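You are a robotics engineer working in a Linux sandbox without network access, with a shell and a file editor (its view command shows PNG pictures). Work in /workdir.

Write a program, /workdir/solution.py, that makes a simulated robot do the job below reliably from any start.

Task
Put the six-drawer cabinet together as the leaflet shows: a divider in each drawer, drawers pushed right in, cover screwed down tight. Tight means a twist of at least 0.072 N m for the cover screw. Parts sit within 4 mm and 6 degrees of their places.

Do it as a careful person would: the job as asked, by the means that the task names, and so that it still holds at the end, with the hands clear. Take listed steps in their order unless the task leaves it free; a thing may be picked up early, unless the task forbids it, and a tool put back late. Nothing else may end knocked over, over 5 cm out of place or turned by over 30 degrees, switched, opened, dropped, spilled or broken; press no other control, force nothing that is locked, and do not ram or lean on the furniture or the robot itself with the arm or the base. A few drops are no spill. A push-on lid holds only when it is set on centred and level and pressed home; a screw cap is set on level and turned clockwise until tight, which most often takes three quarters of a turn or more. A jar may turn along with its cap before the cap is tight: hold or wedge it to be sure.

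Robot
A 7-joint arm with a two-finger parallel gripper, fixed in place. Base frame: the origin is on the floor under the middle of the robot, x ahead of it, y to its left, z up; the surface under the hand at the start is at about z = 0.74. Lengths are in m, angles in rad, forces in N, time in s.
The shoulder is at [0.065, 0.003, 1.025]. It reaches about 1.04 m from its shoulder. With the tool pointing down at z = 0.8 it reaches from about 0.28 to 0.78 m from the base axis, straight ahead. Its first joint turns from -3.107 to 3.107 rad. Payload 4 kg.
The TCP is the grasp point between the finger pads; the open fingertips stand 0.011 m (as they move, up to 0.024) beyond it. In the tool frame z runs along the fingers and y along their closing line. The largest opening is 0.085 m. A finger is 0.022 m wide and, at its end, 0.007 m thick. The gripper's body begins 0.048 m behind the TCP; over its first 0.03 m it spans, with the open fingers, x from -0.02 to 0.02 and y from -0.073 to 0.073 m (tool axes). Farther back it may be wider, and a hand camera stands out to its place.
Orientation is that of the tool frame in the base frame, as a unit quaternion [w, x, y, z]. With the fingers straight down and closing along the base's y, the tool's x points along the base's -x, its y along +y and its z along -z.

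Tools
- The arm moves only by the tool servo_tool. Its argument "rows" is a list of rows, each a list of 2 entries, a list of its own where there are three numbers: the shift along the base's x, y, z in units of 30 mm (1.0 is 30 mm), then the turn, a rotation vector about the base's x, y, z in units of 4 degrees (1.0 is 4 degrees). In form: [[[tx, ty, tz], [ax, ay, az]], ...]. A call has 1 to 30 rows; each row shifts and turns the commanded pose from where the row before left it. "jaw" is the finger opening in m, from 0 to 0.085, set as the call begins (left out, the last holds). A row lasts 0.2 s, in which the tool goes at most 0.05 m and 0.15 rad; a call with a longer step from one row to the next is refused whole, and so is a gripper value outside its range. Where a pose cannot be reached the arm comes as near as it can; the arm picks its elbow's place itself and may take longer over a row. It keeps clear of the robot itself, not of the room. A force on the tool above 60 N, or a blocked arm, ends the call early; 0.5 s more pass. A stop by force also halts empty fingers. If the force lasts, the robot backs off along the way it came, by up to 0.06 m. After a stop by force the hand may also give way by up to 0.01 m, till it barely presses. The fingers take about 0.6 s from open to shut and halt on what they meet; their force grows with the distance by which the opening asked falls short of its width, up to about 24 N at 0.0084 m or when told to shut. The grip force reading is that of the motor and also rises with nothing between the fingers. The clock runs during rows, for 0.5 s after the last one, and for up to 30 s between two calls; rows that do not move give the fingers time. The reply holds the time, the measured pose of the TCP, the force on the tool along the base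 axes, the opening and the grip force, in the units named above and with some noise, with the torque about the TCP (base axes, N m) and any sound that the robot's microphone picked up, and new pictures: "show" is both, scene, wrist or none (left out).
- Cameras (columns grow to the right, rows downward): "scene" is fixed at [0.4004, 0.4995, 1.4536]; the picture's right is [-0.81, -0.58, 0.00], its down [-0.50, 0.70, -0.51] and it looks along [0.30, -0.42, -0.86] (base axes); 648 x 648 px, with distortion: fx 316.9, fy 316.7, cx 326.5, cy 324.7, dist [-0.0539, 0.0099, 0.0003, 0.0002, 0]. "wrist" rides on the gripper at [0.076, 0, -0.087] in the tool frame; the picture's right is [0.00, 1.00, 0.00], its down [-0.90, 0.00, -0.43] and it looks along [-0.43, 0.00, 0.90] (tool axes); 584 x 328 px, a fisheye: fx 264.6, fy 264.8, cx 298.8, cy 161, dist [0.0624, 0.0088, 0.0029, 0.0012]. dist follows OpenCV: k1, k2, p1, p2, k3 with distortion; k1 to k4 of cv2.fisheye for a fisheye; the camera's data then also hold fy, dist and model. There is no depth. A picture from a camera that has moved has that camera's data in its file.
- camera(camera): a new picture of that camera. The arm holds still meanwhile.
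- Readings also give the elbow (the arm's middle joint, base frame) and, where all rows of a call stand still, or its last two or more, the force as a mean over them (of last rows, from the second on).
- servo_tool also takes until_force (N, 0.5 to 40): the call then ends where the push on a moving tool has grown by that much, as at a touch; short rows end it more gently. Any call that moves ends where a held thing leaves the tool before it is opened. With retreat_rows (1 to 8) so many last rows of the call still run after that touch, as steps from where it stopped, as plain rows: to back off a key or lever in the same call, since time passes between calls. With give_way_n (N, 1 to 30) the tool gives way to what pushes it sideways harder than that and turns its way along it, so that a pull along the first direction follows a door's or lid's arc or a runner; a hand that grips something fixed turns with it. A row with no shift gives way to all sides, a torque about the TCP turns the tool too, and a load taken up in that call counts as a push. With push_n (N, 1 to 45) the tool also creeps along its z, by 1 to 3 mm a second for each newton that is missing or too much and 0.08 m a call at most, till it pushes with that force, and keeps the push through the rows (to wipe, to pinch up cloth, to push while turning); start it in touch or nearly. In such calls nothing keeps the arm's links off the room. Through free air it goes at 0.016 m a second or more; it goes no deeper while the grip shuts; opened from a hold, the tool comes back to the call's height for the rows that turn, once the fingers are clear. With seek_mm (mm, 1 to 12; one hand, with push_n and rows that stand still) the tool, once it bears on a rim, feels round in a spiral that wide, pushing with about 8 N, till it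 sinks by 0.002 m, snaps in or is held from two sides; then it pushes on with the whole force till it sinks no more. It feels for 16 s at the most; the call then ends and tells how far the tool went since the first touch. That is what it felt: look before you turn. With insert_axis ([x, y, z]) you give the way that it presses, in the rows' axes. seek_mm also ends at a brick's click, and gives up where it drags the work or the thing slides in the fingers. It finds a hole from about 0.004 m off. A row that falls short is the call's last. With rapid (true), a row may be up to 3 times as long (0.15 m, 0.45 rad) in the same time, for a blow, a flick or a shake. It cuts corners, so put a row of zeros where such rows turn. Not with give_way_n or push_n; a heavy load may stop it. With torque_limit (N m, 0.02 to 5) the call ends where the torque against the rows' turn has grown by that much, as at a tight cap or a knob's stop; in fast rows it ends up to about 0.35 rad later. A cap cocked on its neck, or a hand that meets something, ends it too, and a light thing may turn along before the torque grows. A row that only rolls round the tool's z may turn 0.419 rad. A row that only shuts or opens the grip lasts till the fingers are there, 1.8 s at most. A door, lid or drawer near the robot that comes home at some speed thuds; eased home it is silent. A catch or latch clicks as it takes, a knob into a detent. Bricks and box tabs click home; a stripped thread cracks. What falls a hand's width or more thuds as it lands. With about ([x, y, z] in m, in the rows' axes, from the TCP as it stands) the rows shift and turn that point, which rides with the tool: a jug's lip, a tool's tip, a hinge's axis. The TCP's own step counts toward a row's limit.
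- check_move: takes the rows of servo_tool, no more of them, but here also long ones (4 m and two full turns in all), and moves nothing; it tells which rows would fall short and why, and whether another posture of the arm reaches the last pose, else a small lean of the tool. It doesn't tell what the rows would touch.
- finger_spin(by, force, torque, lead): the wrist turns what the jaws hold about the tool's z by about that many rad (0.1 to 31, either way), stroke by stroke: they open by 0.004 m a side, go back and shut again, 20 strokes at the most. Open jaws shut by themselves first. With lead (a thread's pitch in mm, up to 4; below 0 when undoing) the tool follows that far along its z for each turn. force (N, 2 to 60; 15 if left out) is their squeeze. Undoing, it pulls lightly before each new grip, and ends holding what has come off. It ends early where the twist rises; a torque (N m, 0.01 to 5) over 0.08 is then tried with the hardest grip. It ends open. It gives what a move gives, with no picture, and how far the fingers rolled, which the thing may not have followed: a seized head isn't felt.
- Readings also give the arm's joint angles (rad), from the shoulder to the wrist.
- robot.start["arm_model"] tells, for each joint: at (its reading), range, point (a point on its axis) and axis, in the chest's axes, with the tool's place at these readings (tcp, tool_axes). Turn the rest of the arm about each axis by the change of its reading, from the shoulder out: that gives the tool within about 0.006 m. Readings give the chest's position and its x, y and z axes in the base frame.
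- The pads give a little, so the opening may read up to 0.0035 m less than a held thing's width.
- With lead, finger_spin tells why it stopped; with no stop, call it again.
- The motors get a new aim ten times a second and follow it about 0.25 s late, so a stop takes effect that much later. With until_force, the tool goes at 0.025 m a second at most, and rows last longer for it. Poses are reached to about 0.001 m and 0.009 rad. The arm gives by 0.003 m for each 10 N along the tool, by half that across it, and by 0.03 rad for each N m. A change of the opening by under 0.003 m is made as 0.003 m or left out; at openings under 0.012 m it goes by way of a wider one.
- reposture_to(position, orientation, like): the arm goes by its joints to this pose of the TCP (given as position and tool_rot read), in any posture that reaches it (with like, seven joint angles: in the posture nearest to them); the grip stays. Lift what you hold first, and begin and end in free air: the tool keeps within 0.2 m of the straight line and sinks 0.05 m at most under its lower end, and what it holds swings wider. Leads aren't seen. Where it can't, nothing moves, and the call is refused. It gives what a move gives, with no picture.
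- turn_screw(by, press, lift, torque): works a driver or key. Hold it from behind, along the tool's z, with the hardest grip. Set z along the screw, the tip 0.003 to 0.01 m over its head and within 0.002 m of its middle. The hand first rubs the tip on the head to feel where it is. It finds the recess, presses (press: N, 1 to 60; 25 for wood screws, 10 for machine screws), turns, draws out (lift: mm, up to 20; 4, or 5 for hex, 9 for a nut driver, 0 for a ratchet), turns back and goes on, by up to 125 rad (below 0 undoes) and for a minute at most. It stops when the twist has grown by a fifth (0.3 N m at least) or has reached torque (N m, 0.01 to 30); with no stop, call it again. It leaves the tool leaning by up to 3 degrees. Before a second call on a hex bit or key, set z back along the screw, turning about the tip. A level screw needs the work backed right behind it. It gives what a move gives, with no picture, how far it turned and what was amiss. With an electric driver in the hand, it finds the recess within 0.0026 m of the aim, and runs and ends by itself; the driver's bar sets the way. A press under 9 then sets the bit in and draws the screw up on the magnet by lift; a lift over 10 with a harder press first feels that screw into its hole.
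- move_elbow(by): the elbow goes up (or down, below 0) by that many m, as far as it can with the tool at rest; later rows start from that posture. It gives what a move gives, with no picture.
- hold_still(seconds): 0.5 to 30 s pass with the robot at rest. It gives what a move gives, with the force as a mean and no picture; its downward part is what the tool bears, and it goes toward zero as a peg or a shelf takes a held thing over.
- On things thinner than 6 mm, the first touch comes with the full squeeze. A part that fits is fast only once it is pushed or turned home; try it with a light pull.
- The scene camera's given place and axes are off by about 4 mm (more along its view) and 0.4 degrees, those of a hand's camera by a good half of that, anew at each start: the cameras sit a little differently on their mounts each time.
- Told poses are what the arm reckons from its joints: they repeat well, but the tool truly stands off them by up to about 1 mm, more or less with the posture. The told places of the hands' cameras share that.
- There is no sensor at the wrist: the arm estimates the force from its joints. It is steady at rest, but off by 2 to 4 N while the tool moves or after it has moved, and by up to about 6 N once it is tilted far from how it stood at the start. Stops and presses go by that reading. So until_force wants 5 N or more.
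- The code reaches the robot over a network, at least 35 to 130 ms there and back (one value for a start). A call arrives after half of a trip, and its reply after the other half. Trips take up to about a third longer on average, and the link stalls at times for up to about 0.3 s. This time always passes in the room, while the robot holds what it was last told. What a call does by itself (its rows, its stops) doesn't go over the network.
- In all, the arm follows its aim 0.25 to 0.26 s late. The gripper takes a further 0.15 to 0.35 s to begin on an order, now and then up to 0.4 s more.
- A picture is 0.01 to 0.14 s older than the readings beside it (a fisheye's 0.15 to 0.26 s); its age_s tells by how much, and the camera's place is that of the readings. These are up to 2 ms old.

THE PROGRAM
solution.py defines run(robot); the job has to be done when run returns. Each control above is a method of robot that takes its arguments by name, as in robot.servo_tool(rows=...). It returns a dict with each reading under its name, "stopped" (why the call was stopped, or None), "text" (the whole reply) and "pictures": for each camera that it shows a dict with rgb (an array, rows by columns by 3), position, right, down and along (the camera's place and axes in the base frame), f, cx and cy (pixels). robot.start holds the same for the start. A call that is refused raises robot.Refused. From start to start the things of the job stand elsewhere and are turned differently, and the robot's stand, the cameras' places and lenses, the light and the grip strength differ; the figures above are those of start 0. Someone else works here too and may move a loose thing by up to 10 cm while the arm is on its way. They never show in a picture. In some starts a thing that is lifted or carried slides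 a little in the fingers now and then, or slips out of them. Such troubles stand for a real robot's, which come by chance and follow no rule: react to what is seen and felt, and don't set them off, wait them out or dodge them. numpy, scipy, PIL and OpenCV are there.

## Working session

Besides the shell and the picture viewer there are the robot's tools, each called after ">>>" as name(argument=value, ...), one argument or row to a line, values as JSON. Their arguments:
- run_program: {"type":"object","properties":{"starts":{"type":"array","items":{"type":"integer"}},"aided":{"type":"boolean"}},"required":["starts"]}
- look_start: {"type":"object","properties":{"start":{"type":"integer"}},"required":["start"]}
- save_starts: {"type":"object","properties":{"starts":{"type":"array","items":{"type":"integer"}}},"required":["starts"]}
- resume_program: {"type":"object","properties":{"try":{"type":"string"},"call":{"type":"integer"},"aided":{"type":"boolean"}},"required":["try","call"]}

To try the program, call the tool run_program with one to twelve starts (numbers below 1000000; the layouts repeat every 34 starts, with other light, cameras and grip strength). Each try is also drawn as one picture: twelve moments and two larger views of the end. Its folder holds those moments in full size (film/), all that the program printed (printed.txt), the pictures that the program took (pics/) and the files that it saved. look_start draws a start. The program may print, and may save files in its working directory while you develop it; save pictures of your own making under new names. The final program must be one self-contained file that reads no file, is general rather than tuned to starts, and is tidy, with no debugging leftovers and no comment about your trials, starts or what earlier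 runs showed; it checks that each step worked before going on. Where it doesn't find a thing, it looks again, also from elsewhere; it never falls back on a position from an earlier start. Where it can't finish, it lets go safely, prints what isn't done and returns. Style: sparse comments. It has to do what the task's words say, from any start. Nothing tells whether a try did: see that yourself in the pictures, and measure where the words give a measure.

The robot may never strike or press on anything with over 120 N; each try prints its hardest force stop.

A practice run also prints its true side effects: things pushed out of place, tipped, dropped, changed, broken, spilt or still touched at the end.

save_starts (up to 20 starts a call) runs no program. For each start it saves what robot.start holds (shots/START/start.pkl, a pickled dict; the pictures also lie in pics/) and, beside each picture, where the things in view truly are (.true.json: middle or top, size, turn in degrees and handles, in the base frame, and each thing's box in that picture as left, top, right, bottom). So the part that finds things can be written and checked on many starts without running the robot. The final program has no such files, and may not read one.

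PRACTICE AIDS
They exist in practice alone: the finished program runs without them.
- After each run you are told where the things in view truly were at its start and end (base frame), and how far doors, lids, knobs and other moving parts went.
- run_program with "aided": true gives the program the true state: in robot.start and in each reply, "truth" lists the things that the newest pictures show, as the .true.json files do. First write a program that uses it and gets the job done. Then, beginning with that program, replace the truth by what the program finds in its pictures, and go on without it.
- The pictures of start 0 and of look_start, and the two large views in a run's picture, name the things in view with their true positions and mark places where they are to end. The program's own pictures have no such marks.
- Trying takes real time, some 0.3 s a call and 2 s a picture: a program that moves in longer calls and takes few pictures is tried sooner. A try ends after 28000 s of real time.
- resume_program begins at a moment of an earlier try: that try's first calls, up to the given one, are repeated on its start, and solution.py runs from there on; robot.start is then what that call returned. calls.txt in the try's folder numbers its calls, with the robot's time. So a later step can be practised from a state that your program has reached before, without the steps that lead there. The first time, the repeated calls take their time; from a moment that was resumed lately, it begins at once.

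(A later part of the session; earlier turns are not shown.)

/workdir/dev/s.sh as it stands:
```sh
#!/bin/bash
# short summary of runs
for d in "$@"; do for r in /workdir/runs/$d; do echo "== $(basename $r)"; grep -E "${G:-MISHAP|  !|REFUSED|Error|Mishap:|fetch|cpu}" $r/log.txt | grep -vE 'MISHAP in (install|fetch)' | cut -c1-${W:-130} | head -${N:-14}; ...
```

```bash
cd /workdir && G='MISHAP|  !|REFUSED|fetch|cpu|head|specks|lying|=>|screw_in' N=90 W=170 dev/s.sh '025_start0'; G='MISHAP|  !|REFUSED|fetch|cpu|recover|put_back|=>' N=60 W=150 dev/s.sh '025_start3'
```

```text
== 025_start0
  29    97   ! servo_tool stopped in row 9: the force on the tool changed by as much as was asked; the commanded pose now lies on the ro stopped in row 9: the force on th
  32   100   MISHAP in insert the back panel has slid in the fingers
  54   148   =>  back panel (0.3 52.5 15.6 | -0.0 0.0 -0.3)
  70   182   =>  blue drawer (-57.7 -0.4 15.6 | 0.0 -0.0 0.8)
  88   221   =>  blue drawer (-0.7 0.1 15.6 | -0.0 0.0 0.1)
 103   257   =>  blue drawer (56.7 0.2 15.6 | 0.0 0.0 -0.3)
 123   295   =>  divider (-57.8 -0.0 18.9 | 0.0 -0.0 0.6)
 138   329   =>  divider (-0.3 0.3 18.9 | 0.0 0.0 -0.3)
 156   360   =>  divider (57.2 0.3 18.9 | 0.0 0.0 0.0)
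 170   396   ! servo_tool stopped in row 5: the force on the tool changed by as much as was asked; the commanded pose now lies on the ro stopped in row 5: the force on th
 178   408   ! servo_tool stopped in row 5: the force on the tool changed by as much as was asked; the commanded pose now lies on the ro stopped in row 5: the force on th
 195   431   =>  shelf (-0.4 -1.1 49.8 | 0.0 0.0 -0.1)
 220   469   =>  yellow drawer (-57.2 -0.6 53.3 | 0.0 0.0 0.1)
 238   508   =>  yellow drawer (-0.7 0.0 53.3 | 0.0 -0.0 0.0)
 249   534 fetch yellow drawer 
 261   572   MISHAP in take the yellow drawer is not where it was
 284   634   ! servo_tool stopped in row 5: the force on the tool changed by as much as was asked; the commanded pose now lies on the ro stopped in row 5: the force on th
 294   646   ! servo_tool stopped in row 5: the force on the tool changed by as much as was asked; the commanded pose now lies on the ro stopped in row 5: the force on th
 306   665   =>  yellow drawer (56.5 -0.4 53.3 | 0.0 -0.0 -0.4)
 322   700   =>  divider (-57.2 -0.5 56.6 | 0.0 -0.0 0.6)
 337   732   =>  divider (-0.7 0.5 56.6 | 0.0 -0.0 -0.1)
 357   764   =>  divider (56.1 -0.8 56.6 | 0.0 -0.0 -0.4)
 367   792   ! servo_tool stopped in row 5: the force on the tool changed by as much as was asked; the commanded pose now lies on the ro stopped in row 5: the force on th
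 382   816   =>  cover (-0.0 0.0 86.0 | 0.0 0.0 0.0)
 382   816 screw_in cover 
 396   860   ! servo_tool stopped in row 10: the force on the tool changed by as much as was asked; the commanded pose now lies on the r stopped in row 10: the force on t
 409   874   ! servo_tool stopped in row 11: the force on the tool changed by as much as was asked; the commanded pose now lies on the r stopped in row 11: the force on t
 412   877   ! servo_tool stopped in row 6: the force on the tool changed by as much as was asked; the commanded pose now lies on the ro stopped in row 6: the force on th
 417   883   ! servo_tool stopped in row 7: the force on the tool changed by as much as was asked; the commanded pose now lies on the ro stopped in row 7: the force on th
 420   886   ! servo_tool stopped in row 6: the force on the tool changed by as much as was asked; the commanded pose now lies on the ro stopped in row 6: the force on th
 422   889   ! servo_tool stopped in row 6: the force on the tool changed by as much as was asked; the commanded pose now lies on the ro stopped in row 6: the force on th
 424   892   ! servo_tool stopped in row 7: the force on the tool changed by as much as was asked; the commanded pose now lies on the ro stopped in row 7: the force on th
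 429   898   ! servo_tool stopped in row 6: the force on the tool changed by as much as was asked; the commanded pose now lies on the ro stopped in row 6: the force on th
 441   909   ! servo_tool stopped in row 7: the force on the tool changed by as much as was asked; the commanded pose now lies on the ro stopped in row 7: the force on th
 447   915   ! servo_tool stopped in row 6: the force on the tool changed by as much as was asked; the commanded pose now lies on the ro stopped in row 6: the force on th
 452   920   ! servo_tool stopped in row 7: the force on the tool changed by as much as was asked; the commanded pose now lies on the ro stopped in row 7: the force on th
 455   924   ! servo_tool stopped in row 7: the force on the tool changed by as much as was asked; the commanded pose now lies on the ro stopped in row 7: the force on th
 457   927   ! servo_tool stopped in row 7: the force on the tool changed by as much as was asked; the commanded pose now lies on the ro stopped in row 7: the force on th
 463   943 head 8.1
 472  1012   ! finger_spin  fingers rolled: 14.835|strokes: 6
 476  1030 head 5.9
 483  1108   ! finger_spin  fingers rolled: 14.835|strokes: 8
 487  1126 head 3.9
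 496  1191   ! finger_spin it turns too hard, or the strokes slip, at about 0.10 N m fingers rolled: 9.582|strokes: 6|stopped: it turns too hard, or the strokes slip, at 
 499  1204 head 3.1
 503  1234   ! finger_spin  fingers rolled: 4.992|strokes: 3
 504  1235 screw_in cover 
 519  1280 specks [(5.7, 0.756, 0.194), (5.1, 0.752, -0.35), (3.2, 0.584, 0.146), (3.0, 0.584, -0.166), (3.0, 0.58, -0.222), (2.6, 0.588, -0.11), (2.6, 0.584, -0.182), (2
 523  1302    lying [0.754, 0.198] -50 0.81
 523  1302 fetch screw 
 523  1302   MISHAP in screw_in the screw cannot be brought within reach
 534  1330 screw_in cover 
 549  1379 specks [(5.6, 0.752, -0.35), (5.4, 0.756, 0.198), (4.0, 0.58, -0.198), (3.4, 0.592, -0.102), (3.1, 0.7, 0.178), (2.8, 0.584, -0.162), (2.7, 0.54, -0.298), (2.5
 552  1395    lying [0.7516, -0.3485] -160 0.76
 554  1405    lying [0.753, -0.3505] 45 0.67
 554  1405   MISHAP in take the screw is not where it was
 554  1405   MISHAP in screw_in the screw is not where it was
 566  1434 screw_in cover 
 580  1481 specks [(5.9, 0.752, -0.35), (5.5, 0.756, 0.194), (4.4, 0.584, -0.174), (3.2, 0.592, -0.102), (2.8, 0.58, -0.27), (2.8, 0.58, -0.29), (2.7, 0.676, 0.154), (2.6
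 583  1499    lying [0.7489, -0.3495] 15 0.68
 587  1516    lying [0.754, 0.1975] -55 0.85
 587  1516 fetch screw 
 587  1516   MISHAP in screw_in the screw cannot be brought within reach
 599  1548 screw_in cover 
 614  1596 specks [(5.5, 0.756, 0.198), (5.1, 0.752, -0.35), (3.4, 0.58, -0.218), (3.1, 0.584, -0.166), (3.0, 0.58, 0.146), (2.9, 0.584, -0.194), (2.8, 0.54, -0.298), (2.
 618  1618    lying [0.754, 0.198] -50 0.83
 618  1618 fetch screw 
 618  1618   MISHAP in screw_in the screw cannot be brought within reach
 629  1646 screw_in cover 
 645  1697 specks [(5.8, 0.756, -0.35), (5.3, 0.756, 0.194), (4.1, 0.58, -0.202), (3.1, 0.584, -0.166), (2.9, 0.54, -0.298), (2.9, 0.7, 0.174), (2.8, 0.62, 0.15), (2.7, 0
 648  1713    lying [0.7511, -0.3495] -160 0.67
 651  1731    lying [0.754, 0.198] -55 0.83
 651  1731 fetch screw 
 651  1731   MISHAP in screw_in the screw cannot be brought within reach
 662  1760 screw_in cover 
 676  1807 specks [(5.7, 0.756, 0.198), (4.7, 0.752, -0.35), (4.1, 0.584, -0.174), (3.6, 0.58, -0.278), (3.4, 0.584, -0.19), (3.1, 0.592, -0.102), (2.7, 0.58, -0.29), (2.
 679  1826    lying [0.754, 0.198] -55 0.85
 679  1826 fetch screw 
 679  1826   MISHAP in screw_in the screw cannot be brought within reach
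 691  1858 screw_in cover 
 706  1907 specks [(5.6, 0.756, 0.198), (4.7, 0.756, -0.35), (3.3, 0.58, -0.222), (2.7, 0.584, -0.166), (2.7, 0.7, 0.174), (2.7, 0.568, 0.146), (2.5, 0.676, 0.154), (2.5,
 710  1929    lying [0.754, 0.198] -50 0.83
 710  1929 fetch screw 
 710  1929   MISHAP in screw_in the screw cannot be brought within reach
 721  1957 screw_in cover 
 736  2006 specks [(6.0, 0.756, -0.346), (5.5, 0.752, 0.198), (4.1, 0.58, -0.202), (2.9, 0.54, -0.298), (2.9, 0.584, -0.162), (2.7, 0.68, 0.154), (2.6, 0.58, -0.278), (2.
 739  2023    lying [0.7546, -0.349] -155 0.67
 742  2038    lying [0.7535, 0.1975] -55 0.85
 742  2038 fetch screw 
 742  2038   MISHAP in screw_in the screw cannot be brought within reach
== 025_start3
  31   101   ! servo_tool stopped in row 5: the force on the tool changed by as much as was asked; the commanded pose now lies on the ro stopped in ro
  44   115   ! servo_tool stopped in row 5: the force on the tool changed by as much as was asked; the commanded pose now lies on the ro stopped in ro
  55   132   =>  back panel (0.2 50.8 15.6 | 0.0 0.0 -0.0)
  71   166   =>  blue drawer (-56.8 -0.3 15.6 | 0.0 -0.0 0.3)
  81   192   ! servo_tool stopped in row 5: the force on the tool changed by as much as was asked; the commanded pose now lies on the ro stopped in ro
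  91   208   ! servo_tool stopped in row 5: the force on the tool changed by as much as was asked; the commanded pose now lies on the ro stopped in ro
 113   235   =>  blue drawer (-0.9 0.0 15.6 | -0.0 0.0 0.1)
 124   260 fetch blue drawer 
 151   326   =>  blue drawer (56.2 -0.5 15.6 | -0.0 0.0 0.1)
 166   360   =>  divider (-58.4 -0.5 18.9 | 0.0 0.0 -0.1)
 181   395   =>  divider (-0.5 0.3 18.9 | -0.0 0.0 -0.5)
 196   424   =>  divider (56.4 -0.6 18.9 | 0.0 0.0 0.1)
 208   452 fetch shelf 
 228   502   ! servo_tool stopped in row 5: the force on the tool changed by as much as was asked; the commanded pose now lies on the ro stopped in ro
 234   512   ! servo_tool stopped in row 5: the force on the tool changed by as much as was asked; the commanded pose now lies on the ro stopped in ro
 247   530   =>  shelf (-0.6 -2.7 49.8 | 0.0 0.0 0.0)
 262   560   =>  yellow drawer (-58.5 -0.3 53.3 | -0.0 0.0 0.1)
 272   588   ! servo_tool stopped in row 5: the force on the tool changed by as much as was asked; the commanded pose now lies on the ro stopped in ro
 279   598   ! servo_tool stopped in row 5: the force on the tool changed by as much as was asked; the commanded pose now lies on the ro stopped in ro
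 292   617   =>  yellow drawer (-1.7 -1.9 53.3 | 0.0 -0.0 0.1)
 303   643 fetch yellow drawer 
 325   709   ! servo_tool stopped in row 5: the force on the tool changed by as much as was asked; the commanded pose now lies on the ro stopped in ro
 331   719   ! servo_tool stopped in row 5: the force on the tool changed by as much as was asked; the commanded pose now lies on the ro stopped in ro
 343   737   =>  yellow drawer (55.9 -1.9 53.3 | 0.0 -0.0 0.3)
 348   748   ! servo_tool stopped in row 5: the held thing left the tool; the commanded pose is now the measured one stopped in row 5: the held thing 
 348   748   MISHAP in take the arm was stopped: stopped in row 5: the held thing left the tool; the commanded pose is now the measured one
 348   748 recover 
 376   814   =>  divider (-58.5 -1.1 56.6 | 0.0 -0.0 0.3)
 397   853   =>  divider (-1.4 -2.7 56.6 | 0.0 -0.0 -0.3)
 397   853 recover 
 409   881 recover 
 419   905 recover 
 429   928 recover 
 439   952 recover 
 450   978 recover 
 460  1001 recover 
 470  1025 cpu 79
```

```bash
cd /workdir && ls -la --time-style=full-iso runs/025_start0 runs/025_start3 solution.py | cut -c30-; sed -n '/^ 249 /,/^ 273 /p' runs/025_start0/log.txt | cut -c1-150; sed -n '/^ 343 /,/^ 349 /p' runs/025_start3/log.txt | cut -c1-150; grep -h -B3 'left the tool' runs/0*/log.txt | grep -v MISHAP | cut -c1-120
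```

```text
1 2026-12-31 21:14:23.162832364 +0000 solution.py



 4096 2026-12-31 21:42:31.200658202 +0000 .
 4096 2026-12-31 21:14:33.280577987 +0000 ..
17206 1970-01-01 00:00:00.000000000 +0000 calls.txt
 4096 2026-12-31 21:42:31.132658199 +0000 film
78993 1970-01-01 00:00:00.000000000 +0000 film.png
73907 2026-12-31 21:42:04.388656920 +0000 log.pkl
41141 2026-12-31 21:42:04.348772780 +0000 log.txt
32768 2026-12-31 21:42:02.864203998 +0000 pics
   71 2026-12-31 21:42:04.344656918 +0000 printed.txt
81881 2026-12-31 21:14:33.215156393 +0000 solution.py



 4096 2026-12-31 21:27:41.424615665 +0000 .
 4096 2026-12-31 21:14:33.280577987 +0000 ..
10687 1970-01-01 00:00:00.000000000 +0000 calls.txt
 4096 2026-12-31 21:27:41.324615660 +0000 film
01652 1970-01-01 00:00:00.000000000 +0000 film.png
06426 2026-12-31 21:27:24.084614836 +0000 log.pkl
30044 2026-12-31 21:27:24.051201436 +0000 log.txt
20480 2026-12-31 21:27:22.054638461 +0000 pics
   71 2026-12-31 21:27:24.044614834 +0000 printed.txt
81881 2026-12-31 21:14:33.308577988 +0000 solution.py
 249   534 found frame 0.72(575,1,-119) cover 0.85(441,-234,90) yello 0.65(663,519,130) rack 0.78(546,179,-86) stand 0.78(554,-223,88)
 249   534 fetch yellow drawer 
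 249   534 take yellow drawer lean20 w3
 251   548    fit 786 DRAWER (0.2 -0.6 0.1 | 0.0 -0.0 0.0) 0.81/343
 251   548    facing DRAWER 0.27
 254   553    HELD 794 DRAWER (-0.2 -0.0 -0.2 | -0.2 0.0 -0.2) 0.74/258
 255   554 set_down 
 256   558    HELD 800 DRAWER (0.1 0.2 0.3 | -0.0 -0.1 0.1) 0.74/260
 258   563 release 
 260   566    fit 810 DRAWER (0.5 -0.0 -0.2 | -0.0 -0.0 -0.0) 0.79/344
 260   566 take yellow drawer lean0 w3
 261   572    fit 814 DRAWER (-2.4 1.2 0.0 | 0.0 0.0 -2.3) 0.08/370
 261   572   MISHAP in take the yellow drawer is not where it was
 261   572   MISHAP in install the yellow drawer is not where it was
 261   572 recover 
 261   572 scan
 273   602 found frame 0.70(575,2,-118) cover 0.87(441,-234,90) yello 0.71(449,409,99) rack 0.79(546,180,-86) stand 0.74(554,-223,88)
 343   737    fit 1084 whole84 (-0.1 -0.0 -0.1 | 0.0 0.0 -0.1) 0.73/637
 343   737    fit 1085 SHELF (0.1 0.0 0.0 | 0.0 -0.0 -0.1) 0.82/267
 343   737    fit 1086 DRAWER (-0.2 -0.8 -0.0 | -0.0 0.0 0.2) 0.78/305
 343   737   =>  yellow drawer (55.9 -1.9 53.3 | 0.0 -0.0 0.3)
 343   737 install divider in yellow drawer 1 divider yellow drawer  
 343   737 take divider lean0 w3
 344   742    fit 1091 whole12 (-0.6 -0.5 0.0 | -0.0 -0.0 -0.0) 0.84/859
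 344   742    fit 1092 RACK (-0.0 0.1 0.0 | -0.0 -0.0 0.0) 0.86/644
 344   742    fit 1093 DIVIDER (0.0 -0.2 -0.0 | -0.0 -0.0 -0.3) 0.85/67
 347   746    fit 1101 DIVIDER (0.0 0.0 0.0 | 0.0 -0.0 0.1) 0.72/42
 348   748   ! servo_tool stopped in row 5: the held thing left the tool; the commanded pose is now the measured one stopped in row 5: the held thing 
 348   748   MISHAP in take the arm was stopped: stopped in row 5: the held thing left the tool; the commanded pose is now the measured one
 348   748   MISHAP in install the arm was stopped: stopped in row 5: the held thing left the tool; the commanded pose is now the measured one
 348   748 recover 
 348   748 scan
 359   774 found frame 0.76(635,-49,-139) cover 0.92(552,-282,91) rack 0.82(596,132,-87) stand 0.85(648,-284,90)
 359   774 install divider in yellow drawer 1 divider yellow drawer  
 359   774 take divider lean0 w3
 360   783    fit 1139 whole11 (-0.5 -0.3 -0.0 | -0.0 -0.0 -0.1) 0.85/791
 360   783    fit 1140 RACK (-0.0 0.1 0.0 | -0.0 -0.0 0.0) 0.86/660
 360   783    fit 1141 DIVIDER (-0.1 -0.2 -0.0 | 0.0 -0.0 -0.2) 0.88/67
 363   788    fit 1149 DIVIDER (-0.0 -0.0 0.0 | 0.0 0.0 0.0) 0.75/44
 364   789 insert yellow drawer  
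 366   800    fit 1157 DIVIDER (-0.0 0.2 -0.0 | -0.0 0.0 0.1) 0.79/43
 366   800    end 1.1
 366   800    fit 1158 whole84 (0.0 -0.7 0.1 | -0.0 -0.0 -0.1) 0.77/582
 366   800    fit 1159 DRAWER (0.1 0.2 0.0 | 0.0 -0.0 -0.1) 0.87/295
 367   803    fit 1163 DIVIDER (-0.0 -0.0 -0.0 | -0.0 0.0 0.1) 0.79/43
 367   803    fit 1164 whole84 (-0.1 -0.2 0.2 | 0.0 -0.0 0.0) 0.77/490
 367   803    fit 1165 DRAWER (-0.0 0.1 0.0 | 0.0 0.0 -0.1) 0.84/243
 370   806    settle 0.84 -> 0.43 in 2
 372   808    fit 1177 DIVIDER (-0.0 -0.0 -0.0 | -0.0 0.0 0.1) 0.81/35
 374   811    fit 1183 DIVIDER (-0.0 -0.1 0.0 | -0.0 0.0 -0.0) 0.69/19
 374   811 release yellow drawer
 376   814    fit 1189 whole85 (0.0 0.1 -0.1 | -0.0 -0.0 -0.1) 0.74/571
 376   814    fit 1190 DRAWER (-0.1 -0.0 -0.0 | 0.0 -0.0 0.0) 0.87/254
 376   814    fit 1191 DIVIDER (0.3 0.4 0.0 | -0.0 0.0 0.1) 0.93/60
 376   814   =>  divider (-58.5 -1.1 56.6 | 0.0 -0.0 0.3)
 376   814 install divider in yellow drawer 2 divider yellow drawer  
 376   814 take divider lean0 w3
 378   825    fit 1198 whole10 (-0.2 -0.1 -0.2 | -0.0 -0.0 -0.1) 0.86/705
 378   825    fit 1199 RACK (-0.0 0.0 -0.0 | 0.0 -0.0 0.0) 0.86/639
 378   825    fit 1200 DIVIDER (0.4 -0.2 0.0 | -0.0 -0.0 -0.2) 0.87/67
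 381   830    fit 1208 DIVIDER (0.0 0.2 0.0 | 0.0 -0.0 0.0) 0.68/35
 382   831 insert yellow drawer  
 383   836    fit 1214 DIVIDER (0.0 -0.0 0.0 | 0.0 -0.0 0.0) 0.74/41
 383   836    end 1.0
 383   836    fit 1215 whole85 (-0.3 -0.1 -0.1 | 0.0 0.0 0.2) 0.79/601
 383   836    fit 1216 DRAWER (-0.1 -0.2 0.0 | 0.0 0.0 -0.2) 0.83/290
 384   838    fit 1220 DIVIDER (0.0 -0.0 0.0 | 0.0 -0.0 0.0) 0.68/42
 384   838    fit 1221 whole85 (0.1 -0.1 0.4 | -0.0 0.0 0.0) 0.77/482
 384   838    fit 1222 DRAWER (0.1 -0.0 0.0 | 0.0 -0.0 -0.0) 0.83/241
 391   844    settle 0.60 -> 0.29 in 6
 393   846    fit 1242 DIVIDER (0.0 -0.0 0.0 | 0.0 -0.0 0.0) 0.76/34
 395   849    fit 1248 DIVIDER (-0.0 0.1 0.0 | 0.0 0.0 0.0) 0.55/18
 395   849 release yellow drawer
 397   853    fit 1254 whole86 (-0.1 0.5 -0.1 | 0.0 0.0 -0.2) 0.74/596
 397   853    fit 1255 DRAWER (0.2 -0.1 -0.0 | 0.0 0.0 -0.0) 0.81/273
 397   853    fit 1256 DIVIDER (-0.3 -0.3 -0.0 | -0.0 -0.0 -0.1) 0.96/53
 397   853   =>  divider (-1.4 -2.7 56.6 | 0.0 -0.0 -0.3)
 397   853 install divider in yellow drawer 3 divider yellow drawer  
 397   853   MISHAP in install no divider is to be seen
 397   853 recover 
 397   853 scan
 409   881 found frame 0.75(635,-49,-139) cover 0.90(552,-282,91) rack 0.85(596,132,-87) stand 0.85(649,-284,90)
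 409   881 install divider in yellow drawer 3 divider yellow drawer  
 409   881   MISHAP in install no divider is to be seen
 409   881 recover 
 409   881 scan
 419   905 found frame 0.75(635,-49,-139) cover 0.86(552,-282,91) rack 0.86(596,132,-87) stand 0.81(649,-284,90)
 419   905 install divider in yellow drawer 3 divider yellow drawer  
 419   905   MISHAP in install no divider is to be seen
 419   905 recover 
 419   905 scan
 429   928 found frame 0.74(635,-49,-139) cover 0.86(552,-282,92) rack 0.82(596,132,-87) stand 0.83(649,-284,90)
 429   928 install divider in yellow drawer 3 divider yellow drawer  
 429   928   MISHAP in install no divider is to be seen
 429   928 recover 
 429   928 scan
 439   952 found frame 0.72(635,-49,-139) cover 0.85(553,-282,92) rack 0.80(596,132,-87) stand 0.78(649,-284,90)
 439   952 install divider in yellow drawer 3 divider yellow drawer  
 439   952   MISHAP in install no divider is to be seen
 439   952 recover 
 439   952 scan
 450   978 found frame 0.75(635,-49,-139) cover 0.93(552,-282,92) rack 0.84(596,132,-87) stand 0.89(649,-285,90)
 450   978 install divider in yellow drawer 3 divider yellow drawer  
 450   978   MISHAP in install no divider is to be seen
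 450   978 recover 
 450   978 scan
 460  1001 found frame 0.75(635,-49,-139) cover 0.90(552,-282,92) rack 0.85(596,132,-87) stand 0.86(648,-284,90)
 460  1001 install divider in yellow drawer 3 divider yellow drawer  
 460  1001   MISHAP in install no divider is to be seen
 460  1001 recover 
 460  1001 scan
 470  1025 found frame 0.75(635,-49,-139) cover 0.84(552,-282,92) rack 0.86(596,132,-87) stand 0.82(649,-284,90)
 470  1025 install divider in yellow drawer 3 divider yellow drawer  
 470  1025   MISHAP in install no divider is to be seen
 470  1025 END ~~~~~~~~~~~^^^^^^^^^^^^^^^^^^^^^^^^^^^^^^^^^^^^^^^^^^^^^^^^^^^^^^^^^^^^^^^^^^^^^^^^^^^^^^^^^^^^^^^^^ File "solution.py", line 1522, in 
 470  1025 cpu 79
 194   454    HELD 602 DRAWER (-0.6 0.0 0.1 | -0.2 0.1 -0.4) 0.85/266
 195   456    mv err (-0.2 0.1 -0.0 | 0.1 0.1 0.2) z76.2 F [0.2, 0.6, -2.1] w2.8 q-0.5 1.0
 195   456 insert frame  
 196   458   ! servo_tool stopped in row 7: the held thing left the tool; the commanded pose is now the measured one hea
 196   458    mv err (29.3 375.3 73.8 | -0.2 -0.5 76.8) z219.8 F [-0.1, 0.0, -1.0] w0.0 q-0.6 0.9
--
 355   742 recover 
 355   742 put_back
 356   745   ! servo_tool stopped in row 14: the held thing left the tool; the commanded pose is now the measured one he
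 356   745    mv err (-0.1 -0.3 39.4 | -0.1 0.3 -0.0) z142.7 F [-0.3, 1.1, -0.8] w0.0 q-0.9 0.6
--
 344   742    fit 1092 RACK (-0.0 0.1 0.0 | -0.0 -0.0 0.0) 0.86/644
 344   742    fit 1093 DIVIDER (0.0 -0.2 -0.0 | -0.0 -0.0 -0.3) 0.85/67
 347   746    fit 1101 DIVIDER (0.0 0.0 0.0 | 0.0 -0.0 0.1) 0.72/42
 348   748   ! servo_tool stopped in row 5: the held thing left the tool; the commanded pose is now the measured one sto
```

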